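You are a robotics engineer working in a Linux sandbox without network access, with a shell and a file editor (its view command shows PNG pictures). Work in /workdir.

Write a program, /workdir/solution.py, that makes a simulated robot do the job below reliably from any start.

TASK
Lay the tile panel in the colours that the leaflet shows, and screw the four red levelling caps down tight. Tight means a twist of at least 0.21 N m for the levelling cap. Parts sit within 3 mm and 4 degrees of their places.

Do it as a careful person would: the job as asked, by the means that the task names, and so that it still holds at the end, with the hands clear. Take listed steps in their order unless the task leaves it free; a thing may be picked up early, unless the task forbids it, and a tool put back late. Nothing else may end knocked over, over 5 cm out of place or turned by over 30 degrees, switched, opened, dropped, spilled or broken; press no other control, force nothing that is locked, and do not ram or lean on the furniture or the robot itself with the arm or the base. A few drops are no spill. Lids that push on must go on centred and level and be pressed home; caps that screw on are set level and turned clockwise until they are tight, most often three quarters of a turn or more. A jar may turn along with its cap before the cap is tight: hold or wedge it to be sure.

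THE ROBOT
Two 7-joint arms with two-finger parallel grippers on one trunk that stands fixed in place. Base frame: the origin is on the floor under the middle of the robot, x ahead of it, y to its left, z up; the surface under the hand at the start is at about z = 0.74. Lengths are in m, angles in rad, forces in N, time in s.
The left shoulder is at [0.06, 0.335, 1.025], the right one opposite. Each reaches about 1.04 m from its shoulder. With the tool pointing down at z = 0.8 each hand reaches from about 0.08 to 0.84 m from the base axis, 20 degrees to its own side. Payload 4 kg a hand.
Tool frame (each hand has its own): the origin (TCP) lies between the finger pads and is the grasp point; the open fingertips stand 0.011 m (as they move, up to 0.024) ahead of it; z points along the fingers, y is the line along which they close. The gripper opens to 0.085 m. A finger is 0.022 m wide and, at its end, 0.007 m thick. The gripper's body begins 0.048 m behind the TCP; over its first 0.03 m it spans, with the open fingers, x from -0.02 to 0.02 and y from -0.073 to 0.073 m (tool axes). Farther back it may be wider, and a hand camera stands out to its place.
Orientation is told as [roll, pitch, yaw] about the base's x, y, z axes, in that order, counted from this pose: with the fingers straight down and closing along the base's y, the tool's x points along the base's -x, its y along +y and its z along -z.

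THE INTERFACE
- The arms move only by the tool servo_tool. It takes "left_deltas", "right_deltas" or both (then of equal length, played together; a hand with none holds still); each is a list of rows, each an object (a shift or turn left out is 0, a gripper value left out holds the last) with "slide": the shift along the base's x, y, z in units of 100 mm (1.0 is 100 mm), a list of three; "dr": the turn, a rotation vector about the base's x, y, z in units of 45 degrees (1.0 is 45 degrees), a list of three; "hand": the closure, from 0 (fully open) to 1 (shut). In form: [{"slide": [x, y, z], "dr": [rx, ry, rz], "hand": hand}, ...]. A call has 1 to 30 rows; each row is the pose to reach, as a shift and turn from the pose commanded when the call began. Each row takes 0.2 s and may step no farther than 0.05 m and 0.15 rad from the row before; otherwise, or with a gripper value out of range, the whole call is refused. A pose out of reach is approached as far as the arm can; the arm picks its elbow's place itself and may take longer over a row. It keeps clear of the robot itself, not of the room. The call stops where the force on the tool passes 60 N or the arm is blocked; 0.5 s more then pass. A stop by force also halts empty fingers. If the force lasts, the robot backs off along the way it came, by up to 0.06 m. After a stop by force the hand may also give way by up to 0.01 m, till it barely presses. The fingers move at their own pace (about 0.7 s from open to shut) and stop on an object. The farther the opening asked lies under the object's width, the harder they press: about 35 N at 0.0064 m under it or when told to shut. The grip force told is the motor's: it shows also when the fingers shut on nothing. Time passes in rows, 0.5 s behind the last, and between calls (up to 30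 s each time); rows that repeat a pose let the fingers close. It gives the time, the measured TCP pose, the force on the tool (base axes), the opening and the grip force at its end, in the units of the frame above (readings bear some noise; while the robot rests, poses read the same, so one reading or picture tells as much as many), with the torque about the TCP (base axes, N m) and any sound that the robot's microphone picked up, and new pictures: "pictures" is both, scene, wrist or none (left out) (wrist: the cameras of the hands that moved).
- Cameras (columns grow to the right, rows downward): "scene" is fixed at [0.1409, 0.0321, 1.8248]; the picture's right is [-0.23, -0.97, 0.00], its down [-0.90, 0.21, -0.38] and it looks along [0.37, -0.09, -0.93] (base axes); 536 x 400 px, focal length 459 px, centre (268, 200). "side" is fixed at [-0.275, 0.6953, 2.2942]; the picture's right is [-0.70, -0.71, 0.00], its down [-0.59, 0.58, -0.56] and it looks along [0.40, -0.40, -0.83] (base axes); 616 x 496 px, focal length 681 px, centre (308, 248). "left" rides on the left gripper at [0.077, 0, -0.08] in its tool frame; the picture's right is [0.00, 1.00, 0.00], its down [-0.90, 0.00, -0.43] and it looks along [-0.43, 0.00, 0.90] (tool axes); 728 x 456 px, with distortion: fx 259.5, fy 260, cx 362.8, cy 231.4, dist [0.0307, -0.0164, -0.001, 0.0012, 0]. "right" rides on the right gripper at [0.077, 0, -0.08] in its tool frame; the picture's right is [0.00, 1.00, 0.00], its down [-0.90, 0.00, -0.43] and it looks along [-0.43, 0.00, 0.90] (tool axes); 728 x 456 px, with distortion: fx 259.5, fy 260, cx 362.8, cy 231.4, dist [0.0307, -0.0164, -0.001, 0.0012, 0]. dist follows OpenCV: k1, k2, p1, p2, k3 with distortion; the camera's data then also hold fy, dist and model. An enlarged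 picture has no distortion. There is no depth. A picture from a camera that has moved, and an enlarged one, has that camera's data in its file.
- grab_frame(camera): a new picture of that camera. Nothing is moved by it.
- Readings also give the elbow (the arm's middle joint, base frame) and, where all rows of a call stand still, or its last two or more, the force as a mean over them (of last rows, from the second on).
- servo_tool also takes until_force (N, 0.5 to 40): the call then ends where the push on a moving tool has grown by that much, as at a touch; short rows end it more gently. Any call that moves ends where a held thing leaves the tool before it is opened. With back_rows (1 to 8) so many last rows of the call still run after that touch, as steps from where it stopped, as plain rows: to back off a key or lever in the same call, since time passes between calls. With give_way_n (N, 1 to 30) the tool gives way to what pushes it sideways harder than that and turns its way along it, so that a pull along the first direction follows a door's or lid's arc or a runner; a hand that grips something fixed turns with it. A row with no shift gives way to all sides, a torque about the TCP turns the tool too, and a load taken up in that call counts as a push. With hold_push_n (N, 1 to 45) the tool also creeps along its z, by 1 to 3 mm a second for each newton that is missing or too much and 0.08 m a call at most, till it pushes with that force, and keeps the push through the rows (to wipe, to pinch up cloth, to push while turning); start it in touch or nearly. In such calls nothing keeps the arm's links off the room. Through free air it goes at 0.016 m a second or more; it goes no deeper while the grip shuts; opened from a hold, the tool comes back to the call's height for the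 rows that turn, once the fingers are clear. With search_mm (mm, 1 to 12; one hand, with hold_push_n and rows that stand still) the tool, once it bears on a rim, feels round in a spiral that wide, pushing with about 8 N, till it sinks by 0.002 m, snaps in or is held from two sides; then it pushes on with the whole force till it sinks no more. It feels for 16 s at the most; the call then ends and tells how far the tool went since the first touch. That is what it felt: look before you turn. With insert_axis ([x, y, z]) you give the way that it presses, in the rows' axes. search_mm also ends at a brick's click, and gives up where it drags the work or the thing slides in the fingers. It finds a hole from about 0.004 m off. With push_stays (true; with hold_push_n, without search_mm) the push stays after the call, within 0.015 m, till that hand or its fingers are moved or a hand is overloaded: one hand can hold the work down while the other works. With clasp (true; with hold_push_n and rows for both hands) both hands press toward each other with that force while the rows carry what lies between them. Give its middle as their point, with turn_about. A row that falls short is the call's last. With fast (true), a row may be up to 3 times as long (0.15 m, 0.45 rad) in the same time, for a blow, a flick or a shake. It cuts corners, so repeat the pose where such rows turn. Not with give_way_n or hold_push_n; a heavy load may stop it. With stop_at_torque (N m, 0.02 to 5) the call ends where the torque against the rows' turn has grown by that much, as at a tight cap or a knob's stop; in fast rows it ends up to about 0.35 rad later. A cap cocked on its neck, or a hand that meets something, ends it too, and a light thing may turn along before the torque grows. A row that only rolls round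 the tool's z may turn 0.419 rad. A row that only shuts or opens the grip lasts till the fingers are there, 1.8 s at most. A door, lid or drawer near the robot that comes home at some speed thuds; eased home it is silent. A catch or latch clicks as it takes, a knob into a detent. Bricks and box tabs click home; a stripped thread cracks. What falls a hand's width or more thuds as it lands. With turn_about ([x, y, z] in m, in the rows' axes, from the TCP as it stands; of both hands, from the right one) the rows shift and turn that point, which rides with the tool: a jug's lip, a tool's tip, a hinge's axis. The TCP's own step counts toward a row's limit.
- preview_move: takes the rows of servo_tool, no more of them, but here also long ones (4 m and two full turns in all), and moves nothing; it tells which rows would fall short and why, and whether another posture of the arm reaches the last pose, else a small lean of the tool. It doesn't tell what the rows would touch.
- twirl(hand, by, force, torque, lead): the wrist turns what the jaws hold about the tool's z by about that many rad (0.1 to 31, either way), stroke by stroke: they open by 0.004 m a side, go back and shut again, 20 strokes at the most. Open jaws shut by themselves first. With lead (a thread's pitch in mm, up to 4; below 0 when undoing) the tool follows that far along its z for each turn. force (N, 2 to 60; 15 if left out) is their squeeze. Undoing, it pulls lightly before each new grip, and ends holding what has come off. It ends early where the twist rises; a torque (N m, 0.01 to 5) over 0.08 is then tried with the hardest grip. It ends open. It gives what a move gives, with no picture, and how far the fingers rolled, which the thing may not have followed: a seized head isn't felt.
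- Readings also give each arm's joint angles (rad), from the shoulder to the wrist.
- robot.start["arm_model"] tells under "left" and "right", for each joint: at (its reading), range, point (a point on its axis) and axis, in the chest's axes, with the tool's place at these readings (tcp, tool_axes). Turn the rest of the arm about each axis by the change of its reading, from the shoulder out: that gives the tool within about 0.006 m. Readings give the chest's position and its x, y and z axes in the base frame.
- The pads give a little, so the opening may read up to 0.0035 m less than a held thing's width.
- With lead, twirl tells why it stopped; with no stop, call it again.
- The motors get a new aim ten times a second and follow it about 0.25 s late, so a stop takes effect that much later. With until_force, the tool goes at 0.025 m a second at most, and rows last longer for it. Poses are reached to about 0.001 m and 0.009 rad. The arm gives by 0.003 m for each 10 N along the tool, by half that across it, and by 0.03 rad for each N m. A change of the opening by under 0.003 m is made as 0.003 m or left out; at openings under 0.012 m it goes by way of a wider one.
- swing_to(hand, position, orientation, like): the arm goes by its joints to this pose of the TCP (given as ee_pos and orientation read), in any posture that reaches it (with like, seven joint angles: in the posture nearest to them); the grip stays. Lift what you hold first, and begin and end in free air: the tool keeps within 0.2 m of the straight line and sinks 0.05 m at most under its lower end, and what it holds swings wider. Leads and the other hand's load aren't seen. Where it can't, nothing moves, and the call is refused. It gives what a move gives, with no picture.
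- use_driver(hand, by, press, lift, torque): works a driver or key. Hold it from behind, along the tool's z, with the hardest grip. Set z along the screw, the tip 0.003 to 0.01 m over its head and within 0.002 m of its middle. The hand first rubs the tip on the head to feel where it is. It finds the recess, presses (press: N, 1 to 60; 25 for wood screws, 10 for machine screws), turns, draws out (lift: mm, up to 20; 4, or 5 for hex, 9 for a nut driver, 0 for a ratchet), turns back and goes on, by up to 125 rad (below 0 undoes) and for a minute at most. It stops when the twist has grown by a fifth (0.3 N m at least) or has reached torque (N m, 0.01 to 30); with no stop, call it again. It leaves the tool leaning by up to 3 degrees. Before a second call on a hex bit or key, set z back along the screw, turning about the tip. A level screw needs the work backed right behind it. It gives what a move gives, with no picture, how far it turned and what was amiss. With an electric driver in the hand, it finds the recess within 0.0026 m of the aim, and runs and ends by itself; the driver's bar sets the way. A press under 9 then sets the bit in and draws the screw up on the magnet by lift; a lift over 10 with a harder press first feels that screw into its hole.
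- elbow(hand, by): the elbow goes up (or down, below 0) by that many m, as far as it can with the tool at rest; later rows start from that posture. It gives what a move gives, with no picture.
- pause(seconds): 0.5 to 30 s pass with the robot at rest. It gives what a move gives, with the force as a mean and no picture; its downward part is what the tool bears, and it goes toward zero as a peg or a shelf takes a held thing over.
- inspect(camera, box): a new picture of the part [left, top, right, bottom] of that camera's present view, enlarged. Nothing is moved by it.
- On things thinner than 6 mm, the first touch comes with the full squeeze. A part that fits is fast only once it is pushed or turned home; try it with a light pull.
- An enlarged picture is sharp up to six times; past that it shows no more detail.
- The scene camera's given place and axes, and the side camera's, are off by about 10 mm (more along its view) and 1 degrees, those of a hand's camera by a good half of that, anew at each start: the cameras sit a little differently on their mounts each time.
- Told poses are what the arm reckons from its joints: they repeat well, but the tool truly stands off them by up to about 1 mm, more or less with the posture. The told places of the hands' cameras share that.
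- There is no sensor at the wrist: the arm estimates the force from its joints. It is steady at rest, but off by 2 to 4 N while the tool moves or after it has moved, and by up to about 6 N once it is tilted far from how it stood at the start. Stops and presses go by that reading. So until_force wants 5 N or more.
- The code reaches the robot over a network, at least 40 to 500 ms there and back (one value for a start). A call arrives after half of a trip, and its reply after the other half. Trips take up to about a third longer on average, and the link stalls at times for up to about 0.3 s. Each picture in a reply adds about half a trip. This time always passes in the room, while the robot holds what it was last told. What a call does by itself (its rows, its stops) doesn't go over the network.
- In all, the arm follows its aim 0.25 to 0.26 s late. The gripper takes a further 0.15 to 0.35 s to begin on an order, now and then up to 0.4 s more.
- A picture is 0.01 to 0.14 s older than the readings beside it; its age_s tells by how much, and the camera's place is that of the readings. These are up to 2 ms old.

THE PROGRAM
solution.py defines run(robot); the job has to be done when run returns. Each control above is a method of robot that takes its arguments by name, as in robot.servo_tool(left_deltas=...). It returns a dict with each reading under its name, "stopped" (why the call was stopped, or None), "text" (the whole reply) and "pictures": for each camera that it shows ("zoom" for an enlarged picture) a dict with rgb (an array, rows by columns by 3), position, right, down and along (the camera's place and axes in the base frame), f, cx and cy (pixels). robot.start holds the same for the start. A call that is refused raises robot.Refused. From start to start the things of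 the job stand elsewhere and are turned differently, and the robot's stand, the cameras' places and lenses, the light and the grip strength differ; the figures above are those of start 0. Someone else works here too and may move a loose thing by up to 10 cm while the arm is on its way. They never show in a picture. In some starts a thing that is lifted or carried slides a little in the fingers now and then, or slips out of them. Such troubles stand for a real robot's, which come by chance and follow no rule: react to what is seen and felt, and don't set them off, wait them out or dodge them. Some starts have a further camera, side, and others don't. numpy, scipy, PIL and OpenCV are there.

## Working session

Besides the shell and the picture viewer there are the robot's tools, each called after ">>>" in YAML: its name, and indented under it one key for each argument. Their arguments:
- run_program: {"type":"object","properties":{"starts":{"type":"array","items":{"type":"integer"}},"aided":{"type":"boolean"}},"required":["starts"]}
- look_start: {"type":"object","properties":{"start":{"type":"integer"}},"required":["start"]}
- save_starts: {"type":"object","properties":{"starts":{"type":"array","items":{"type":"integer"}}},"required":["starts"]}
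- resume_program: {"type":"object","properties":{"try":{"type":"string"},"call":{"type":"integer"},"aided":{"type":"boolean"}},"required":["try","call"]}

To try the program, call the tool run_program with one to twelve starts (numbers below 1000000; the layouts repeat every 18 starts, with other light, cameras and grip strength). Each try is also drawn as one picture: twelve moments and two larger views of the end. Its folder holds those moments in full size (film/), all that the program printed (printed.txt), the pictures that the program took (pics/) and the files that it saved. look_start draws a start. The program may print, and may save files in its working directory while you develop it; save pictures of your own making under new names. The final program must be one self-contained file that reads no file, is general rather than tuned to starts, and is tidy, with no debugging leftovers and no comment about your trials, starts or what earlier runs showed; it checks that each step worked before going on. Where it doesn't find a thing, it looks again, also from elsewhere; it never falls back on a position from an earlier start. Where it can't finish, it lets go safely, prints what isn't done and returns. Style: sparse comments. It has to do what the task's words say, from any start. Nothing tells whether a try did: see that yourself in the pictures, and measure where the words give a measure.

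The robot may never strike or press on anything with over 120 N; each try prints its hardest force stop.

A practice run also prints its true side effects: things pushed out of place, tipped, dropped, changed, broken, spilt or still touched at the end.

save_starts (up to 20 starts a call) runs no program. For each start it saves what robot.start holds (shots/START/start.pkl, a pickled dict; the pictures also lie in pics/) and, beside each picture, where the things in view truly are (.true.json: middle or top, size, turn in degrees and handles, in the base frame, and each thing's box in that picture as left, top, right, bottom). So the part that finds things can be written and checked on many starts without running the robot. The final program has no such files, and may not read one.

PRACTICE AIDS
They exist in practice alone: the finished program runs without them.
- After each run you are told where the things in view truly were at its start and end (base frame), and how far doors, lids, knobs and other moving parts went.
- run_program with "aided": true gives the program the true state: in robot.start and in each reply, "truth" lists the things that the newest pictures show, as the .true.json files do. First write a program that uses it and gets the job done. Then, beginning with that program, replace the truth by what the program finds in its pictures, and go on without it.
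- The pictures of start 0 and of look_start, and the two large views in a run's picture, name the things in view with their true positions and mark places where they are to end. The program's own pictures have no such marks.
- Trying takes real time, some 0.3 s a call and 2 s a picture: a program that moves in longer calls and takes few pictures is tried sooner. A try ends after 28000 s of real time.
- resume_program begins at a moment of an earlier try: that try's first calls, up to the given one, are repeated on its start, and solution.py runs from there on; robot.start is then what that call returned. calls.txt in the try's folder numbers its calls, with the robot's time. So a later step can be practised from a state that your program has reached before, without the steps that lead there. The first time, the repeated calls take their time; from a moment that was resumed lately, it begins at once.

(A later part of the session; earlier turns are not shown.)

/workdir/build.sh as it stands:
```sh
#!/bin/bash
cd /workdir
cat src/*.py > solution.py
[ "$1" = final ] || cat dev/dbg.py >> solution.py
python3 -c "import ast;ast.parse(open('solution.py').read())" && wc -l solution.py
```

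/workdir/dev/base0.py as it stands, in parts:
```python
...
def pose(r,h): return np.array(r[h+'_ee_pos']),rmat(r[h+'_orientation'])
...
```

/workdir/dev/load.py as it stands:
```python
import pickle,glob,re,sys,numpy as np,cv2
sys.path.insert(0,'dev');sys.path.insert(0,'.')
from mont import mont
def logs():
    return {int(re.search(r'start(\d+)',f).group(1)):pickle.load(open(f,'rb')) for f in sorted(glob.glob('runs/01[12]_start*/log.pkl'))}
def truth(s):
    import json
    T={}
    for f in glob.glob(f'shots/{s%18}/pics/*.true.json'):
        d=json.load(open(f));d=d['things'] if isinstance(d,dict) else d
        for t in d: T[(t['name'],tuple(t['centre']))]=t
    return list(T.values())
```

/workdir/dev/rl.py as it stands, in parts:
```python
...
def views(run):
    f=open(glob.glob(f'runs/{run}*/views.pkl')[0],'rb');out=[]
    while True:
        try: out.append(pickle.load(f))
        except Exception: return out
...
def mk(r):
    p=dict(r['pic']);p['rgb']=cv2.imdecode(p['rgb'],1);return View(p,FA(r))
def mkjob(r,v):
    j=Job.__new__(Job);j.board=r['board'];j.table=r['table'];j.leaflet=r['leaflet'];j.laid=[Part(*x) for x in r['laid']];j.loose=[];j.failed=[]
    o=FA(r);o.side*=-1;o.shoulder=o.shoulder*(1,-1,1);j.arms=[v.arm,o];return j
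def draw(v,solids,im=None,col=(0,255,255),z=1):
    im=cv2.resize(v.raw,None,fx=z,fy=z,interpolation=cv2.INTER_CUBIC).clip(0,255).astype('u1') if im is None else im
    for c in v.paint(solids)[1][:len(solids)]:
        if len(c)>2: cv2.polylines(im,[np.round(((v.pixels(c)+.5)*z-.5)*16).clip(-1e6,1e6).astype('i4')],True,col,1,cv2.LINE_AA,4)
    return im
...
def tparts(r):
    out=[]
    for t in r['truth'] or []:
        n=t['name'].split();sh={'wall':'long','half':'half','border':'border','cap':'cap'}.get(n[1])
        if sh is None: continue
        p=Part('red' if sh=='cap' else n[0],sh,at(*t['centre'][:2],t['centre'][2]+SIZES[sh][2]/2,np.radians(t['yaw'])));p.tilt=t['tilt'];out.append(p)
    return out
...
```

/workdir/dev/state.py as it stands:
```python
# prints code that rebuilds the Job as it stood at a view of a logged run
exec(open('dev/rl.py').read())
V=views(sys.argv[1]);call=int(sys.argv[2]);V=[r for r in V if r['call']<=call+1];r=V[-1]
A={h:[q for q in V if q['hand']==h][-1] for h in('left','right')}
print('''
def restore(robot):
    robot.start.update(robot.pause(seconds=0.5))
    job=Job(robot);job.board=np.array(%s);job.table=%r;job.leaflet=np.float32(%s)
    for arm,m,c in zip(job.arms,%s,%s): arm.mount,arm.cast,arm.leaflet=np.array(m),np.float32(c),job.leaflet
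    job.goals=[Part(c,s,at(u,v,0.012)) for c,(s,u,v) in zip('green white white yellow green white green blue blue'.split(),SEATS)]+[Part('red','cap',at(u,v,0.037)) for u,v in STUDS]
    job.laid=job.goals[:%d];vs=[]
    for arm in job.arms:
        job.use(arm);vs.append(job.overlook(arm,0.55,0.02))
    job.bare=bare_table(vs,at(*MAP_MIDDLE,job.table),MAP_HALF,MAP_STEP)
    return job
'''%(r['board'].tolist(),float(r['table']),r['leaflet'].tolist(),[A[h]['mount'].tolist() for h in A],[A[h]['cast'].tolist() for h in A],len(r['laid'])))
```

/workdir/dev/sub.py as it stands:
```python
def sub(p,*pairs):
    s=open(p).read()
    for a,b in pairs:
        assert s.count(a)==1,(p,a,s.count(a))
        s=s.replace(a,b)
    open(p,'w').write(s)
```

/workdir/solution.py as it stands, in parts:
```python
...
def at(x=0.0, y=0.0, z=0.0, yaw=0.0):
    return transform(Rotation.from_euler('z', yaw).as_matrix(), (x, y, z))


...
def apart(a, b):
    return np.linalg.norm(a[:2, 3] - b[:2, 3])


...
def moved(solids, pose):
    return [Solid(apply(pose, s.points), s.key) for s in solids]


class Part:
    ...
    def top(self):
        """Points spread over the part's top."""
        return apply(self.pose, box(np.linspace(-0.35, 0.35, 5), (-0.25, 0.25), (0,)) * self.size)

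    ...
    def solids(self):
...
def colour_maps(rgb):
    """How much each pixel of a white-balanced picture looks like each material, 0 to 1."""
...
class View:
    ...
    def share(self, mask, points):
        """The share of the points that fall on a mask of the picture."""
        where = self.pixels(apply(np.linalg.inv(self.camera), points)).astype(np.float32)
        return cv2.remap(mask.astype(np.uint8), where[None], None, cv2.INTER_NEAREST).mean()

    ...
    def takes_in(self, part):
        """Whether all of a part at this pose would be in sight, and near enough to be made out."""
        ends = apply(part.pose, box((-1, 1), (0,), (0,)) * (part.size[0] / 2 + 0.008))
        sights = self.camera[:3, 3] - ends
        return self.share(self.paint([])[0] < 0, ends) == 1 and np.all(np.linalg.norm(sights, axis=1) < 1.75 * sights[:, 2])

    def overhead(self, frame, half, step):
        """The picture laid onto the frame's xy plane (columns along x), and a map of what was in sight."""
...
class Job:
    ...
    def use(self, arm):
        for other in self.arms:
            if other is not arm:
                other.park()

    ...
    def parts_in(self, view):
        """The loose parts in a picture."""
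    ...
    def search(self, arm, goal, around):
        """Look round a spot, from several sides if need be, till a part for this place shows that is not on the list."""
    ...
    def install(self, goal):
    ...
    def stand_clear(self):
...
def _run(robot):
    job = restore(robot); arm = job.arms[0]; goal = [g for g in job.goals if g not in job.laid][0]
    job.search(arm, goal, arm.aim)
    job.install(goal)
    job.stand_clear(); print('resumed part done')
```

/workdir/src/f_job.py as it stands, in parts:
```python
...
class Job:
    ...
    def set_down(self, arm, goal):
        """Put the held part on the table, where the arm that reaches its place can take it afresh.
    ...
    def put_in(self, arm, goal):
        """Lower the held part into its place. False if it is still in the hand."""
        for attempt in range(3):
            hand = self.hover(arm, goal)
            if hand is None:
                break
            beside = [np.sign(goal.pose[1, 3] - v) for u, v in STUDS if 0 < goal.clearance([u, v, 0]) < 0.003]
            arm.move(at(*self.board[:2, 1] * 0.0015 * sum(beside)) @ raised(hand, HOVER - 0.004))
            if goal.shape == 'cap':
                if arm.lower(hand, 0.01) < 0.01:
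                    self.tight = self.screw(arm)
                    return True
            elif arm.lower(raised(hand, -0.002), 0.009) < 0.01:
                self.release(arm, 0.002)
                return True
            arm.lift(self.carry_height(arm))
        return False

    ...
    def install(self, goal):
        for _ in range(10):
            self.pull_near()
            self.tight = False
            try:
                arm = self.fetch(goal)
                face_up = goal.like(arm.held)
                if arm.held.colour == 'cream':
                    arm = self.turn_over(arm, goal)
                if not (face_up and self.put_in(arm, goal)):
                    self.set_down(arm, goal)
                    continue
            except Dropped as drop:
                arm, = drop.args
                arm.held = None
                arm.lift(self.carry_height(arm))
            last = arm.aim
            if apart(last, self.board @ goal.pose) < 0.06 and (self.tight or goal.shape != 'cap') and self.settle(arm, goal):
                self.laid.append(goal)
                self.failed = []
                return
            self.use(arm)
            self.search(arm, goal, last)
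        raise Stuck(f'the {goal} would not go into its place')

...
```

View /workdir/v/a.png

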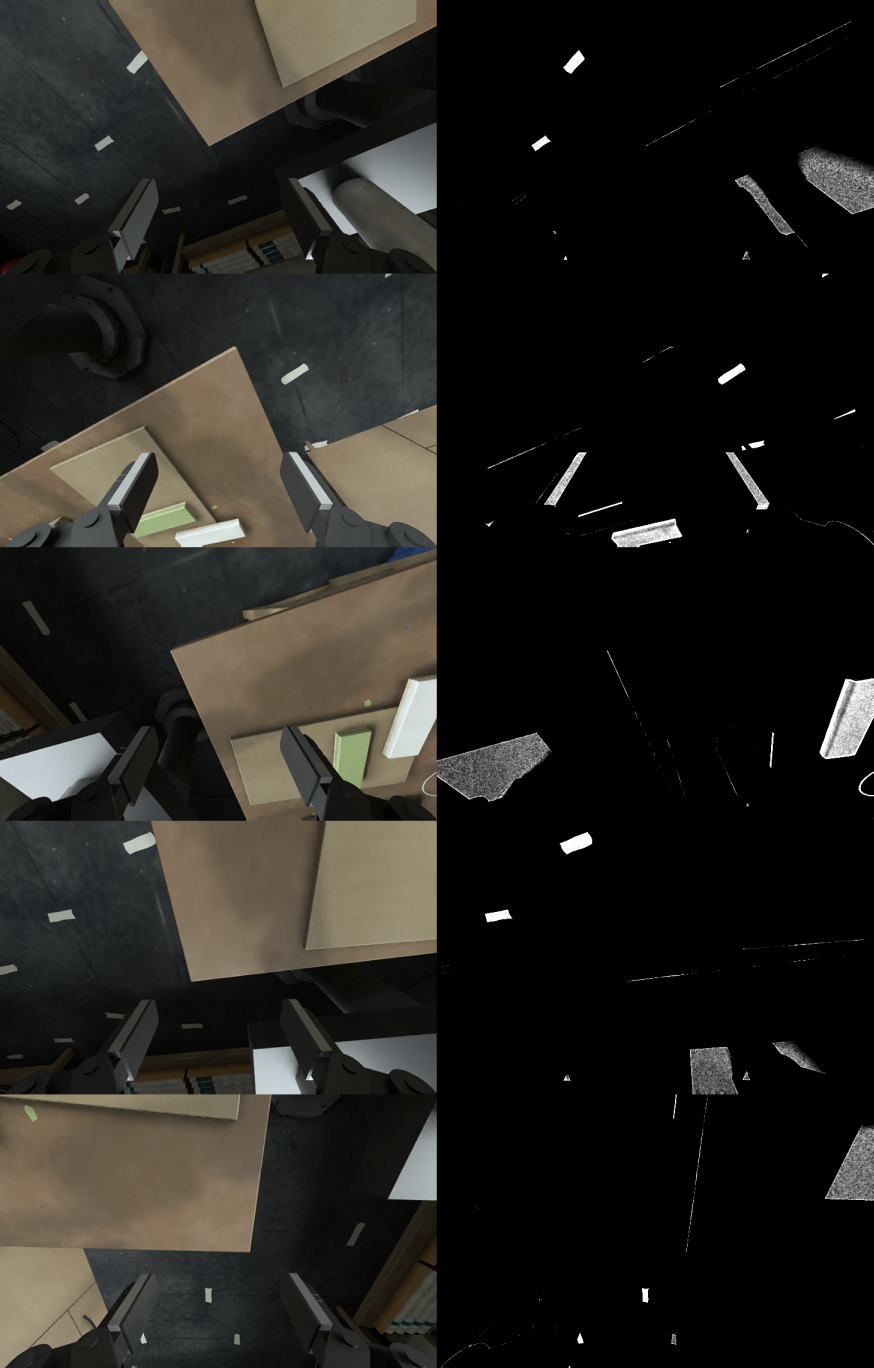

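```bash
cd /workdir; sed -i 's/job.search(arm, goal, arm.aim)/job.use(arm); job.search(arm, goal, at(0.5552, -0.1018, 0.818, 2.796))/' solution.py; cat > dev/t4.py <<'E'
exec(open('dev/rl.py').read())
ims=[]
V=views(sys.argv[1])
for i in eval(sys.argv[2]):
    r=V[i]
    v=mk(r);j=mkjob(r,v)
    P=j.parts_in(v);print(r['i'],r['who'],[(str(p),p.pose[:3,3].round(3),round(p.share,2)) for p in P])
    m=colour_maps(v.rgb)['cream']
    t=Part('cream','long',at(0.553,-0.097,0.797,np.radians(158)))
    rgb,seen=v.overhead(t.pose,t.size[:2]*0.3,0.003);c=rgb[seen].mean(0);l=np.log(c+2);print('   colour',c.round(0),'warm',round(l[0]-l[1],3),'cool',round(l[2]-l[1],3),'cream share',v.share(m>0.5,t.top()),'takes_in',v.takes_in(t),'back',c[0]/c[2])
    ims.append(np.hstack([draw(v,sum((moved(p.solids(),p.pose) for p in P),[])),np.dstack([m*255]*3).astype('u1')]))
cv2.imwrite('v/a.png',cv2.resize(np.vstack(ims)[...,::-1],None,fx=.6,fy=.6,interpolation=cv2.INTER_AREA))
E
python3 dev/t4.py 034_start2079 '(33,34,35,38,41)'
```

```text
33 settle []
   colour [143. 133. 120.] warm 0.073 cool -0.102 cream share 0.8 takes_in False back 1.1941594
34 settle [('cream long tile', array([ 0.553, -0.097,  0.797]), np.float64(0.85))]
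   colour [154. 142. 125.] warm 0.079 cool -0.12 cream share 0.4 takes_in True back 1.2236981
35 install [('green half tile', array([ 0.512, -0.345,  0.761]), np.float64(0.86))]
   colour [153. 142. 126.] warm 0.076 cool -0.115 cream share 1.0 takes_in True back 1.2140118
38 overlook [('green long tile', array([0.545, 0.282, 0.761]), np.float64(0.99)), ('white long tile', array([0.632, 0.345, 0.761]), np.float64(0.94))]
   colour [160. 147. 129.] warm 0.082 cool -0.129 cream share 0.5 takes_in True back 1.238183
41 overlook [('green half tile', array([ 0.513, -0.344,  0.761]), np.float64(0.97)), ('levelling cap', array([ 0.676, -0.321,  0.774]), np.float64(0.91))]
   colour [125. 115. 100.] warm 0.082 cool -0.134 cream share 0.2 takes_in True back 1.246251
```

View /workdir/v/a.png

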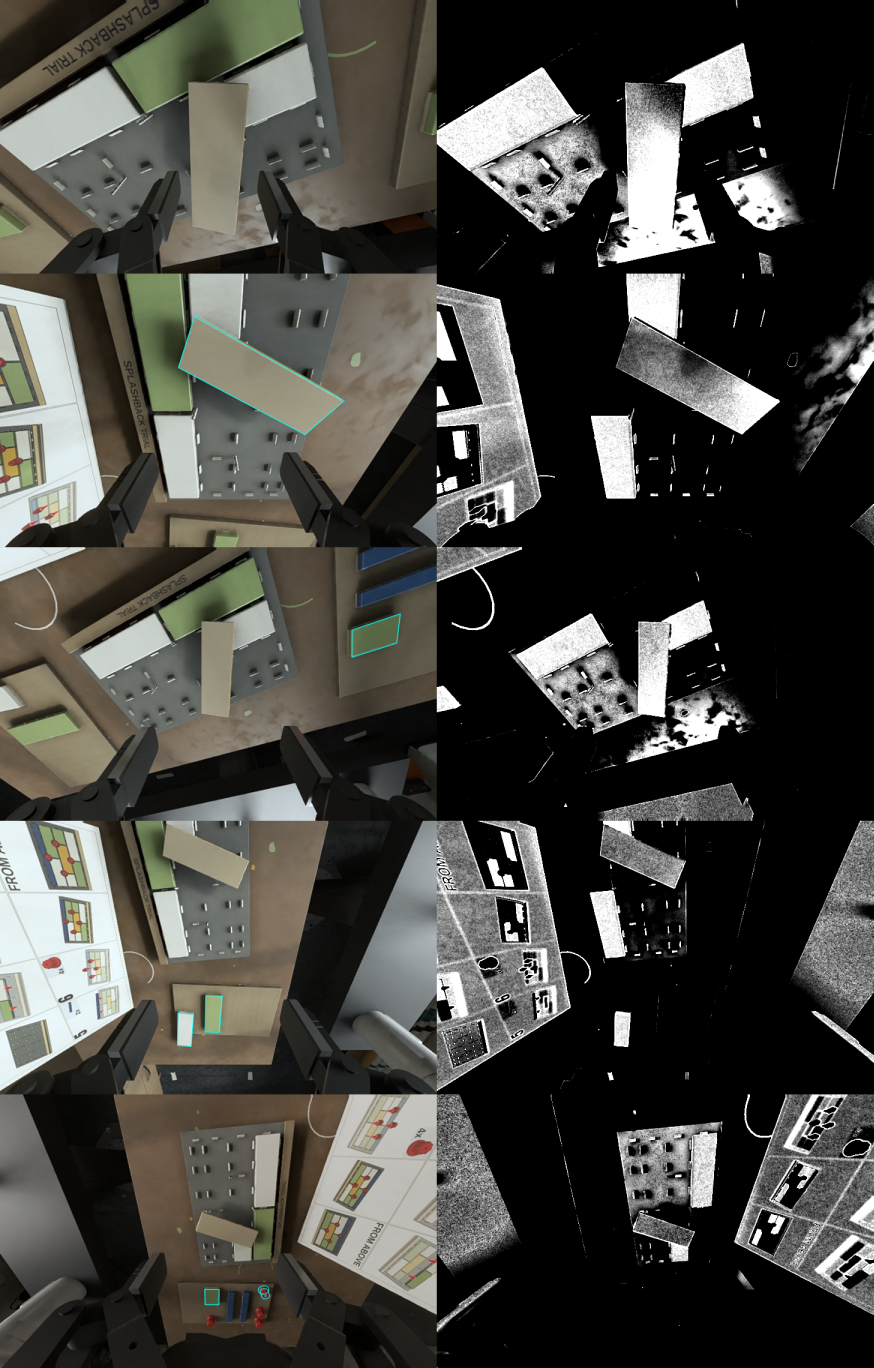

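>>> resume_program:
  try: "034_start2079"
  call: 141
  aided: true

```text
start 2079: the program ran to its end; ended at 540 s after 94 calls; force stops 0; side effects: none; picture: runs/036_start2079/film.png
truly, at the start (base frame, m): tile backer board middle [0.577, -0.055, 0.763], turned 95.0 degrees; green wall tile middle [0.473, 0.287, 0.755], turned -93.0 degrees; white wall tile middle [0.632, 0.348, 0.755], turned -97.0 degrees; white half tile middle [0.423, -0.33, 0.755], turned -64.0 degrees; yellow wall tile middle [0.418, -0.467, 0.755], turned 63.0 degrees; green half tile middle [0.513, -0.345, 0.755], turned -90.0 degrees; white wall tile middle [0.401, 0.29, 0.755], turned -93.0 degrees; green wall tile middle [0.545, 0.283, 0.755], turned -93.0 degrees; blue border tile middle [0.573, -0.393, 0.755], turned -90.0 degrees; blue border tile middle [0.62, -0.393, 0.755], turned -90.0 degrees; levelling cap middle [0.676, -0.321, 0.761], turned -90.0 degrees; levelling cap middle [0.508, -0.459, 0.761], turned -105.0 degrees; levelling cap middle [0.676, -0.417, 0.761], turned -90.0 degrees; levelling cap middle [0.676, -0.465, 0.761], turned -90.0 degrees; small tile board middle [0.556, -0.393, 0.744], turned -90.0 degrees; tile leaflet middle [0.858, 0.051, 0.873], turned -95.0 degrees
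truly, at the end (base frame, m): tile backer board middle [0.577, -0.055, 0.763], turned 95.0 degrees; green wall tile middle [0.642, -0.121, 0.767], turned -85.0 degrees; white wall tile middle [0.632, 0.348, 0.755], turned -97.0 degrees; white half tile middle [0.595, -0.162, 0.767], turned -85.0 degrees; yellow wall tile middle [0.585, -0.054, 0.767], turned -85.0 degrees; green half tile middle [0.513, -0.345, 0.755], turned -90.0 degrees; white wall tile middle [0.628, 0.023, 0.767], turned -85.0 degrees; green wall tile middle [0.545, 0.283, 0.755], turned -93.0 degrees; blue border tile middle [0.573, -0.393, 0.755], turned -90.0 degrees; blue border tile middle [0.62, -0.393, 0.755], turned -90.0 degrees; levelling cap middle [0.676, -0.321, 0.761], turned -90.0 degrees; levelling cap middle [0.508, -0.459, 0.761], turned -105.0 degrees; levelling cap middle [0.676, -0.417, 0.761], turned -90.0 degrees; levelling cap middle [0.676, -0.465, 0.761], turned -90.0 degrees; small tile board middle [0.556, -0.393, 0.744], turned -90.0 degrees; long tile board middle [0.509, 0.285, 0.744], turned -93.0 degrees
resumed part done
clock 540 real 257 views 26 drops 0
```

```bash
cd /workdir; cat > dev/t4.py <<'E'
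exec(open('dev/rl.py').read())
rows=[]
for d in sorted(glob.glob('runs/03[0-6]_*')):
    if not glob.glob(d+'/views.pkl'): continue
    V=views(d[5:]);out=[];wood=[]
    for r in V:
        T=[t for t in r['truth'] or [] if t.get('tilt',0)>150 and 'tile' in t['name'] and not r['held']]
        if not T: continue
        v=mk(r)
        for p in tparts(r):
            if p.tilt>150 and v.takes_in(p):
                rgb,seen=v.overhead(p.pose,p.size[:2]*0.25,0.003)
                if seen.sum()>20:
                    l=np.log(np.median(rgb[seen],0)+2);out.append(l[0]-l[2])
        for t in r['truth']:
            if 'tile board' in t['name']:
                rgb,seen=v.overhead(at(*t['centre'][:2],0.749),(0.05,0.05),0.003)
                if seen.mean()>0.8: l=np.log(np.median(rgb[seen],0)+2);wood.append(l[0]-l[2])
    if out: print(d,len(out),np.percentile(out,[0,50,100]).round(3),'supply',np.percentile(wood,[10,50,90]).round(3) if wood else '')
E
python3 dev/t4.py; cat dev/t3.py;  ./build.sh; python3 dev/state.py 034_start2043 219 >> solution.py
cat >> solution.py <<P
def _run(robot):
    job = restore(robot); arm = job.arms[1]; goal = [g for g in job.goals if g not in job.laid][0]
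    job.use(arm); job.search(arm, goal, at(0.5075, -0.1552, 0.8258, 3.041))
    job.install(goal)
    job.stand_clear(); print('resumed part done')
P
```

```text
runs/030_start232 2 [0.157 0.164 0.17 ] supply [0.06  0.155 0.258]
runs/031_start232 3 [0.153 0.155 0.172] supply [0.05  0.153 0.247]
runs/033_start2003 3 [-0.001  0.014  0.016] supply [0.134 0.134 0.134]
runs/033_start2011 21 [0.049 0.13  0.186] supply [-0.115  0.201  0.223]
runs/033_start2031 15 [0.    0.089 0.097] supply [0.071 0.169 0.194]
runs/033_start2060 54 [0.058 0.096 0.146] supply [-0.063  0.147  0.231]
runs/033_start2066 15 [0.077 0.168 0.186] supply [-0.099  0.224  0.248]
runs/033_start227 35 [-0.072 -0.001  0.047] supply [0.302 0.307 0.321]
runs/034_start2000 6 [0.17  0.176 0.186] supply [0.252 0.26  0.265]
runs/034_start2056 7 [0.149 0.153 0.179] supply [0.064 0.173 0.252]
runs/034_start2060 7 [0.056 0.089 0.167] supply [0.188 0.209 0.246]
runs/034_start2079 8 [0.19  0.21  0.219] supply [-0.274 -0.037  0.265]
runs/035_start2079 8 [0.211 0.214 0.221] supply [-0.263 -0.038  0.268]
runs/036_start2079 15 [0.155 0.177 0.209] supply [-0.225 -0.127  0.105]
# false upset tiles, and border flat/edge scores, over logged aided runs
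exec(open('dev/rl.py').read())
_ft=fit_tile;REC=[]
def fit_tile(view,tile,levels):
    r=_ft(view,tile,levels);REC.append((r.shape,r.share,tilt_of(r.pose)));return r
C=Counter()
for d in sorted(sum((glob.glob('runs/'+p) for p in sys.argv[1:]),[])):
    V=views(d[5:])
    for r in V[15:]:
        if r['who'] not in('fetch','overlook','install') or not r['truth']: continue
        v=mk(r);j=mkjob(r,v);T=tparts(r);REC.clear();F=j.parts_in(v);C['views']+=1
        for q in F:
            t=min(T,key=lambda t:apart(t.pose,q.pose),default=None);near=t is not None and apart(t.pose,q.pose)<0.02
            up=q.colour=='cream' or q.shape=='edge';tup=near and t.shape!='cap' and t.tilt>60
            C[up,tup]+=1
            if up!=tup: print(d[5:],r['i'],r['who'],q.colour,q.shape,q.pose[:3,3].round(3),'t%.0f q%.2f'%(np.degrees(tilt_of(q.pose)),q.share),'| true',(t.colour,t.shape,t.tilt) if near else None,'board',apply(np.linalg.inv(j.board),q.pose[:3,3])[:2].round(2),flush=True)
print(C)
1617 solution.py
```

>>> resume_program:
  try: "034_start2043"
  call: 219
  aided: true

```text
start 2043: the program ran to its end; ended at 1066 s after 320 calls; force stops 0; side effects: none; picture: runs/037_start2043/film.png
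truly, at the start (base frame, m): tile backer board middle [0.577, -0.055, 0.763], turned 95.0 degrees; green wall tile middle [0.473, 0.287, 0.755], turned -93.0 degrees; white wall tile middle [0.632, 0.348, 0.755], turned -97.0 degrees; white half tile middle [0.423, -0.33, 0.755], turned -64.0 degrees; yellow wall tile middle [0.418, -0.467, 0.755], turned 63.0 degrees; green half tile middle [0.513, -0.345, 0.755], turned -90.0 degrees; white wall tile middle [0.401, 0.29, 0.755], turned -93.0 degrees; green wall tile middle [0.545, 0.283, 0.755], turned -93.0 degrees; blue border tile middle [0.573, -0.393, 0.755], turned -90.0 degrees; blue border tile middle [0.62, -0.393, 0.755], turned -90.0 degrees; levelling cap middle [0.676, -0.321, 0.761], turned -90.0 degrees; levelling cap middle [0.508, -0.459, 0.761], turned -105.0 degrees; levelling cap middle [0.676, -0.417, 0.761], turned -90.0 degrees; levelling cap middle [0.676, -0.465, 0.761], turned -90.0 degrees; small tile board middle [0.556, -0.393, 0.744], turned -90.0 degrees; tile leaflet middle [0.858, 0.05, 0.873], turned -95.0 degrees
truly, at the end (base frame, m): tile backer board middle [0.577, -0.055, 0.763], turned 95.0 degrees; green wall tile middle [0.642, -0.122, 0.767], turned -85.0 degrees; white wall tile middle [0.542, -0.131, 0.767], turned -85.0 degrees; white half tile middle [0.595, -0.163, 0.767], turned -85.0 degrees; yellow wall tile middle [0.585, -0.054, 0.767], turned 95.0 degrees; green half tile middle [0.575, 0.054, 0.767], turned -85.0 degrees; white wall tile middle [0.628, 0.022, 0.767], turned -85.0 degrees; green wall tile middle [0.528, 0.014, 0.767], turned -85.0 degrees; blue border tile middle [0.386, 0.0, 0.746], turned -90.0 degrees; blue border tile middle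 [0.49, -0.174, 0.77], turned -164.0 degrees; levelling cap middle [0.676, -0.321, 0.761], turned -90.0 degrees; levelling cap middle [0.508, -0.459, 0.761], turned -105.0 degrees; levelling cap middle [0.676, -0.417, 0.761], turned -90.0 degrees; levelling cap middle [0.676, -0.465, 0.761], turned -90.0 degrees; long tile board middle [0.509, 0.285, 0.744], turned -93.0 degrees; small tile board middle [0.556, -0.393, 0.744], turned -90.0 degrees
Traceback (most recent call last):
  File "solution.py", line 1615, in run
    try: _run(robot)
         ~~~~^^^^^^^
  File "solution.py", line 1633, in _run
    job.install(goal)
    ~~~~~~~~~~~^^^^^^
  File "solution.py", line 1527, in <lambda>
    setattr(cls, name, lambda self, *a, **k: f(old, self, *a, **k))
                                             ~^^^^^^^^^^^^^^^^^^^^
  File "solution.py", line 1605, in _
    return old(self, goal)
  File "solution.py", line 1399, in install
    raise Stuck(f'the {goal} would not go into its place')
<run_path>.Stuck: the blue border tile would not go into its place

clock 1066 real 739 views 53 drops 0
```

```bash
cd /workdir; head -16 runs/037_start2043/trace.txt | cut -c1-190; grep -n "def search" -A12 src/f_job.py
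```

```text
 502.2  view 0 overlook left [0.5501 0.0193 1.0298 y1.565 t0.003] q7 1.02 res [ 0.1 -0.5 -0.5] call 4
 511.3  view 1 overlook right [0.5509 -0.0188 1.0306 y-1.567 t0.003] q7 1.11 res [0.7 0.9 0.1] call 7
 515.4  view 2 search right [0.5079 -0.1549 0.9403 y3.042 t0.001] q7 -0.14 res [ 0.3  0.2 -0.1] call 9
 515.4   sees b b 0.574 -0.393 0.761 t0 q0.99; r c 0.509 -0.458 0.774 t0 q0.73
 515.4 ==== install blue border tile [-0.0725  0.08  ] call 9
 521.7  view 3 fetch right [0.5741 -0.3929 0.8400 y1.574 t0.005] q7 -0.85 res [ 0.1 -0.3 -0.4] call 11
 521.7   sees b b 0.573 -0.394 0.761 t0 q0.97; r c 0.676 -0.465 0.774 t0 q0.75; r c 0.676 -0.417 0.774 t0 q0.82; r c 0.509 -0.460 0.774 t0 q0.87
 521.7 pick right blue border tile [0.5734 -0.3935 0.7615 y1.576 t0.000] grip [  0.   0. -19.] open 0.034 stretch 0.521
 529.0   lower ends -0.4 mm above
 532.6  view 4 pick right [0.5738 -0.3934 0.8305 y1.576 t0.004] q7 -0.84 res [0.3 0.1 0.1] call 17
 532.6   held [ -0.6   0.  -18.7   0.    2.    0. ] -> [  0.3   0.1 -18.7   0.    2.    0.3] 0.91
 532.6   picked True w 0.0199
 535.8  view 5 hover right [0.5055 -0.1356 0.8299 y1.675 t0.004] q7 -1.23 res [-0.   0.3  0.1] call 19
 535.8   held [  0.3   0.1 -18.7   0.    2.    0.3] -> [  0.3  -0.1 -18.8   0.    2.1   0.1] 0.79
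 535.8   board True 0.8 [ 0.5  0.3  0.6 -0.1 -1.1 -8.7]
 540.4    call servo_tool right touch  F [0. 1. 1.] w 0.0199
185:    def search(self, arm, goal, around):
186-        """Look round a spot, from several sides if need be, till a part for this place shows that is not on the list."""
187-        known, spot = list(self.loose), self.reachable(arm, around[:2, 3], 0.66)
188-        hands = [at(*spot, self.table + 0.2, yaw_of(around))]
189-        hands += [arm.rolled((*spot, self.table + 0.13), roll) for roll in (-2.1, -0.7, 0.7, 2.1)]
190-        for hand in hands:
191-            if arm.room(hand) > 0.015:
192-                self.note(arm.look(hand, FULL_OPENING))
193-            if not all(any(map(part.overlaps, known)) for part in filter(goal.served_by, self.loose)):
194-                return
195-
196-    def seen_afresh(self, goal, part):
197-        return [other for other in filter(goal.served_by, self.loose) if apart(other.pose, part.pose) < 0.02 and other is not part]
```

```bash
cd /workdir; cat > /tmp/e2.py <<'E'
import sys;sys.path.insert(0,'dev')
from sub import sub
sub('src/f_job.py',
('''            if not all(any(map(part.overlaps, known)) for part in filter(goal.served_by, self.loose)):
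                return
''','''            near = [part for part in filter(goal.served_by, self.loose) if apart(part.pose, around) < 0.15]
            if not all(any(map(part.overlaps, known)) for part in near):
                return
'''),
('''                if not (face_up and self.put_in(arm, goal)):
                    self.set_down(arm, goal)
                    continue
''','''                if not (face_up and self.put_in(arm, goal)):
                    last = arm.aim
                    self.set_down(arm, goal)
                    if face_up and apart(last, self.board @ goal.pose) < 0.06:
                        self.search(arm, goal, last)
                    continue
'''))
E
python3 /tmp/e2.py; ./build.sh; python3 dev/state.py 034_start2043 219 >> solution.py
cat >> solution.py <<P
def _run(robot):
    job = restore(robot); arm = job.arms[1]; goal = [g for g in job.goals if g not in job.laid][0]
    job.use(arm); job.search(arm, goal, at(0.5075, -0.1552, 0.8258, 3.041))
    job.install(goal)
    job.stand_clear(); print('resumed part done')
P
```

```text
1621 solution.py
```

>>> resume_program:
  try: "034_start2043"
  call: 219
  aided: true

```text
start 2043: the program ran to its end; ended at 670 s after 72 calls; force stops 0; side effects: none; picture: runs/038_start2043/film.png
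truly, at the start (base frame, m): tile backer board middle [0.577, -0.055, 0.763], turned 95.0 degrees; green wall tile middle [0.473, 0.287, 0.755], turned -93.0 degrees; white wall tile middle [0.632, 0.348, 0.755], turned -97.0 degrees; white half tile middle [0.423, -0.33, 0.755], turned -64.0 degrees; yellow wall tile middle [0.418, -0.467, 0.755], turned 63.0 degrees; green half tile middle [0.513, -0.345, 0.755], turned -90.0 degrees; white wall tile middle [0.401, 0.29, 0.755], turned -93.0 degrees; green wall tile middle [0.545, 0.283, 0.755], turned -93.0 degrees; blue border tile middle [0.573, -0.393, 0.755], turned -90.0 degrees; blue border tile middle [0.62, -0.393, 0.755], turned -90.0 degrees; levelling cap middle [0.676, -0.321, 0.761], turned -90.0 degrees; levelling cap middle [0.508, -0.459, 0.761], turned -105.0 degrees; levelling cap middle [0.676, -0.417, 0.761], turned -90.0 degrees; levelling cap middle [0.676, -0.465, 0.761], turned -90.0 degrees; small tile board middle [0.556, -0.393, 0.744], turned -90.0 degrees; tile leaflet middle [0.858, 0.05, 0.873], turned -95.0 degrees
truly, at the end (base frame, m): tile backer board middle [0.577, -0.055, 0.763], turned 95.0 degrees; green wall tile middle [0.642, -0.122, 0.767], turned -85.0 degrees; white wall tile middle [0.542, -0.131, 0.767], turned -85.0 degrees; white half tile middle [0.595, -0.163, 0.767], turned -85.0 degrees; yellow wall tile middle [0.585, -0.054, 0.767], turned 95.0 degrees; green half tile middle [0.575, 0.054, 0.767], turned -85.0 degrees; white wall tile middle [0.628, 0.022, 0.767], turned -85.0 degrees; green wall tile middle [0.528, 0.014, 0.767], turned -85.0 degrees; blue border tile middle [0.573, -0.393, 0.755], turned -90.0 degrees; blue border tile middle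 [0.505, -0.134, 0.767], turned -85.0 degrees; levelling cap middle [0.676, -0.321, 0.761], turned -90.0 degrees; levelling cap middle [0.508, -0.459, 0.761], turned -105.0 degrees; levelling cap middle [0.676, -0.417, 0.761], turned -90.0 degrees; levelling cap middle [0.676, -0.465, 0.761], turned -90.0 degrees; small tile board middle [0.556, -0.393, 0.744], turned -90.0 degrees; long tile board middle [0.509, 0.285, 0.744], turned -93.0 degrees
resumed part done
clock 670 real 200 views 18 drops 0
```

```bash
cd /workdir; ./build.sh final; python3 - <<'E'
import ast,re
s=open('solution.py').read();t=ast.parse(s)
names=[]
for n in ast.walk(t):
    if isinstance(n,(ast.FunctionDef,ast.ClassDef)): names.append(n.name)
for n in t.body:
    if isinstance(n,ast.Assign):
        for x in ast.walk(n.targets[0]):
            if isinstance(x,ast.Name): names.append(x.id)
    if isinstance(n,(ast.Import,ast.ImportFrom)): names+=[a.asname or a.name for a in n.names]
print('once:',[n for n in set(names) if len(re.findall(r'\b'+re.escape(n)+r'\b',s))<2])
for f in ast.walk(t):
    if isinstance(f,ast.FunctionDef):
        st={x.id for x in ast.walk(f) if isinstance(x,ast.Name) and isinstance(x.ctx,ast.Store)}|{a.arg for a in f.args.args}
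        ld={x.id for x in ast.walk(f) if isinstance(x,ast.Name) and isinstance(x.ctx,ast.Load)}
        if st-ld-{'_','self'}: print(f.name,st-ld-{'_','self'})
print('max line',max(map(len,s.splitlines())))
E
grep -n "open(\|pickle\|truth\|print(" solution.py; grep -n "^\s*#" solution.py; cp solution.py dev/final_a.py
```

```text
1514 solution.py
once: ['__str__']
put_in {'attempt'}
max line 137
1508:        print(f'Stopped: {trouble}.')
1512:        print('Not done:', ', '.join(missing) or 'the whole panel')
1514:        print('The panel is laid and its four caps are tight.')
11:# Poses are 4 x 4 matrices. A part's origin is the middle of its top, x along its length.
12:# A tile that lies face down is 'cream'. A border tile on its side is an 'edge', with y toward the glaze.
13:# The board's origin is the middle of the plate's top, x along the batten, y away from it.
38:# The leaflet's inks as shares of the paper's red, green and blue.
41:# Mixes of red, green and blue that are higher on a thing than on what lies around it.
46:# The hand's frame is at the tool point, z up the wrist, x away from the camera.
57:# The stretch of table between the arms where parts are handed over.
897:    # Looking
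1053:    # Planning
1132:    # Handling
1405:    # Moving the board
1466:    # The whole job
```

```bash
cd /workdir; sed -i 's/for attempt in range(3):/for _ in range(3):/' src/f_job.py; ./build.sh final; cp solution.py dev/final_a.py; md5sum solution.py
```

```text
1514 solution.py
5eba627a8431a28a4ddf8ade70580948  solution.py
```

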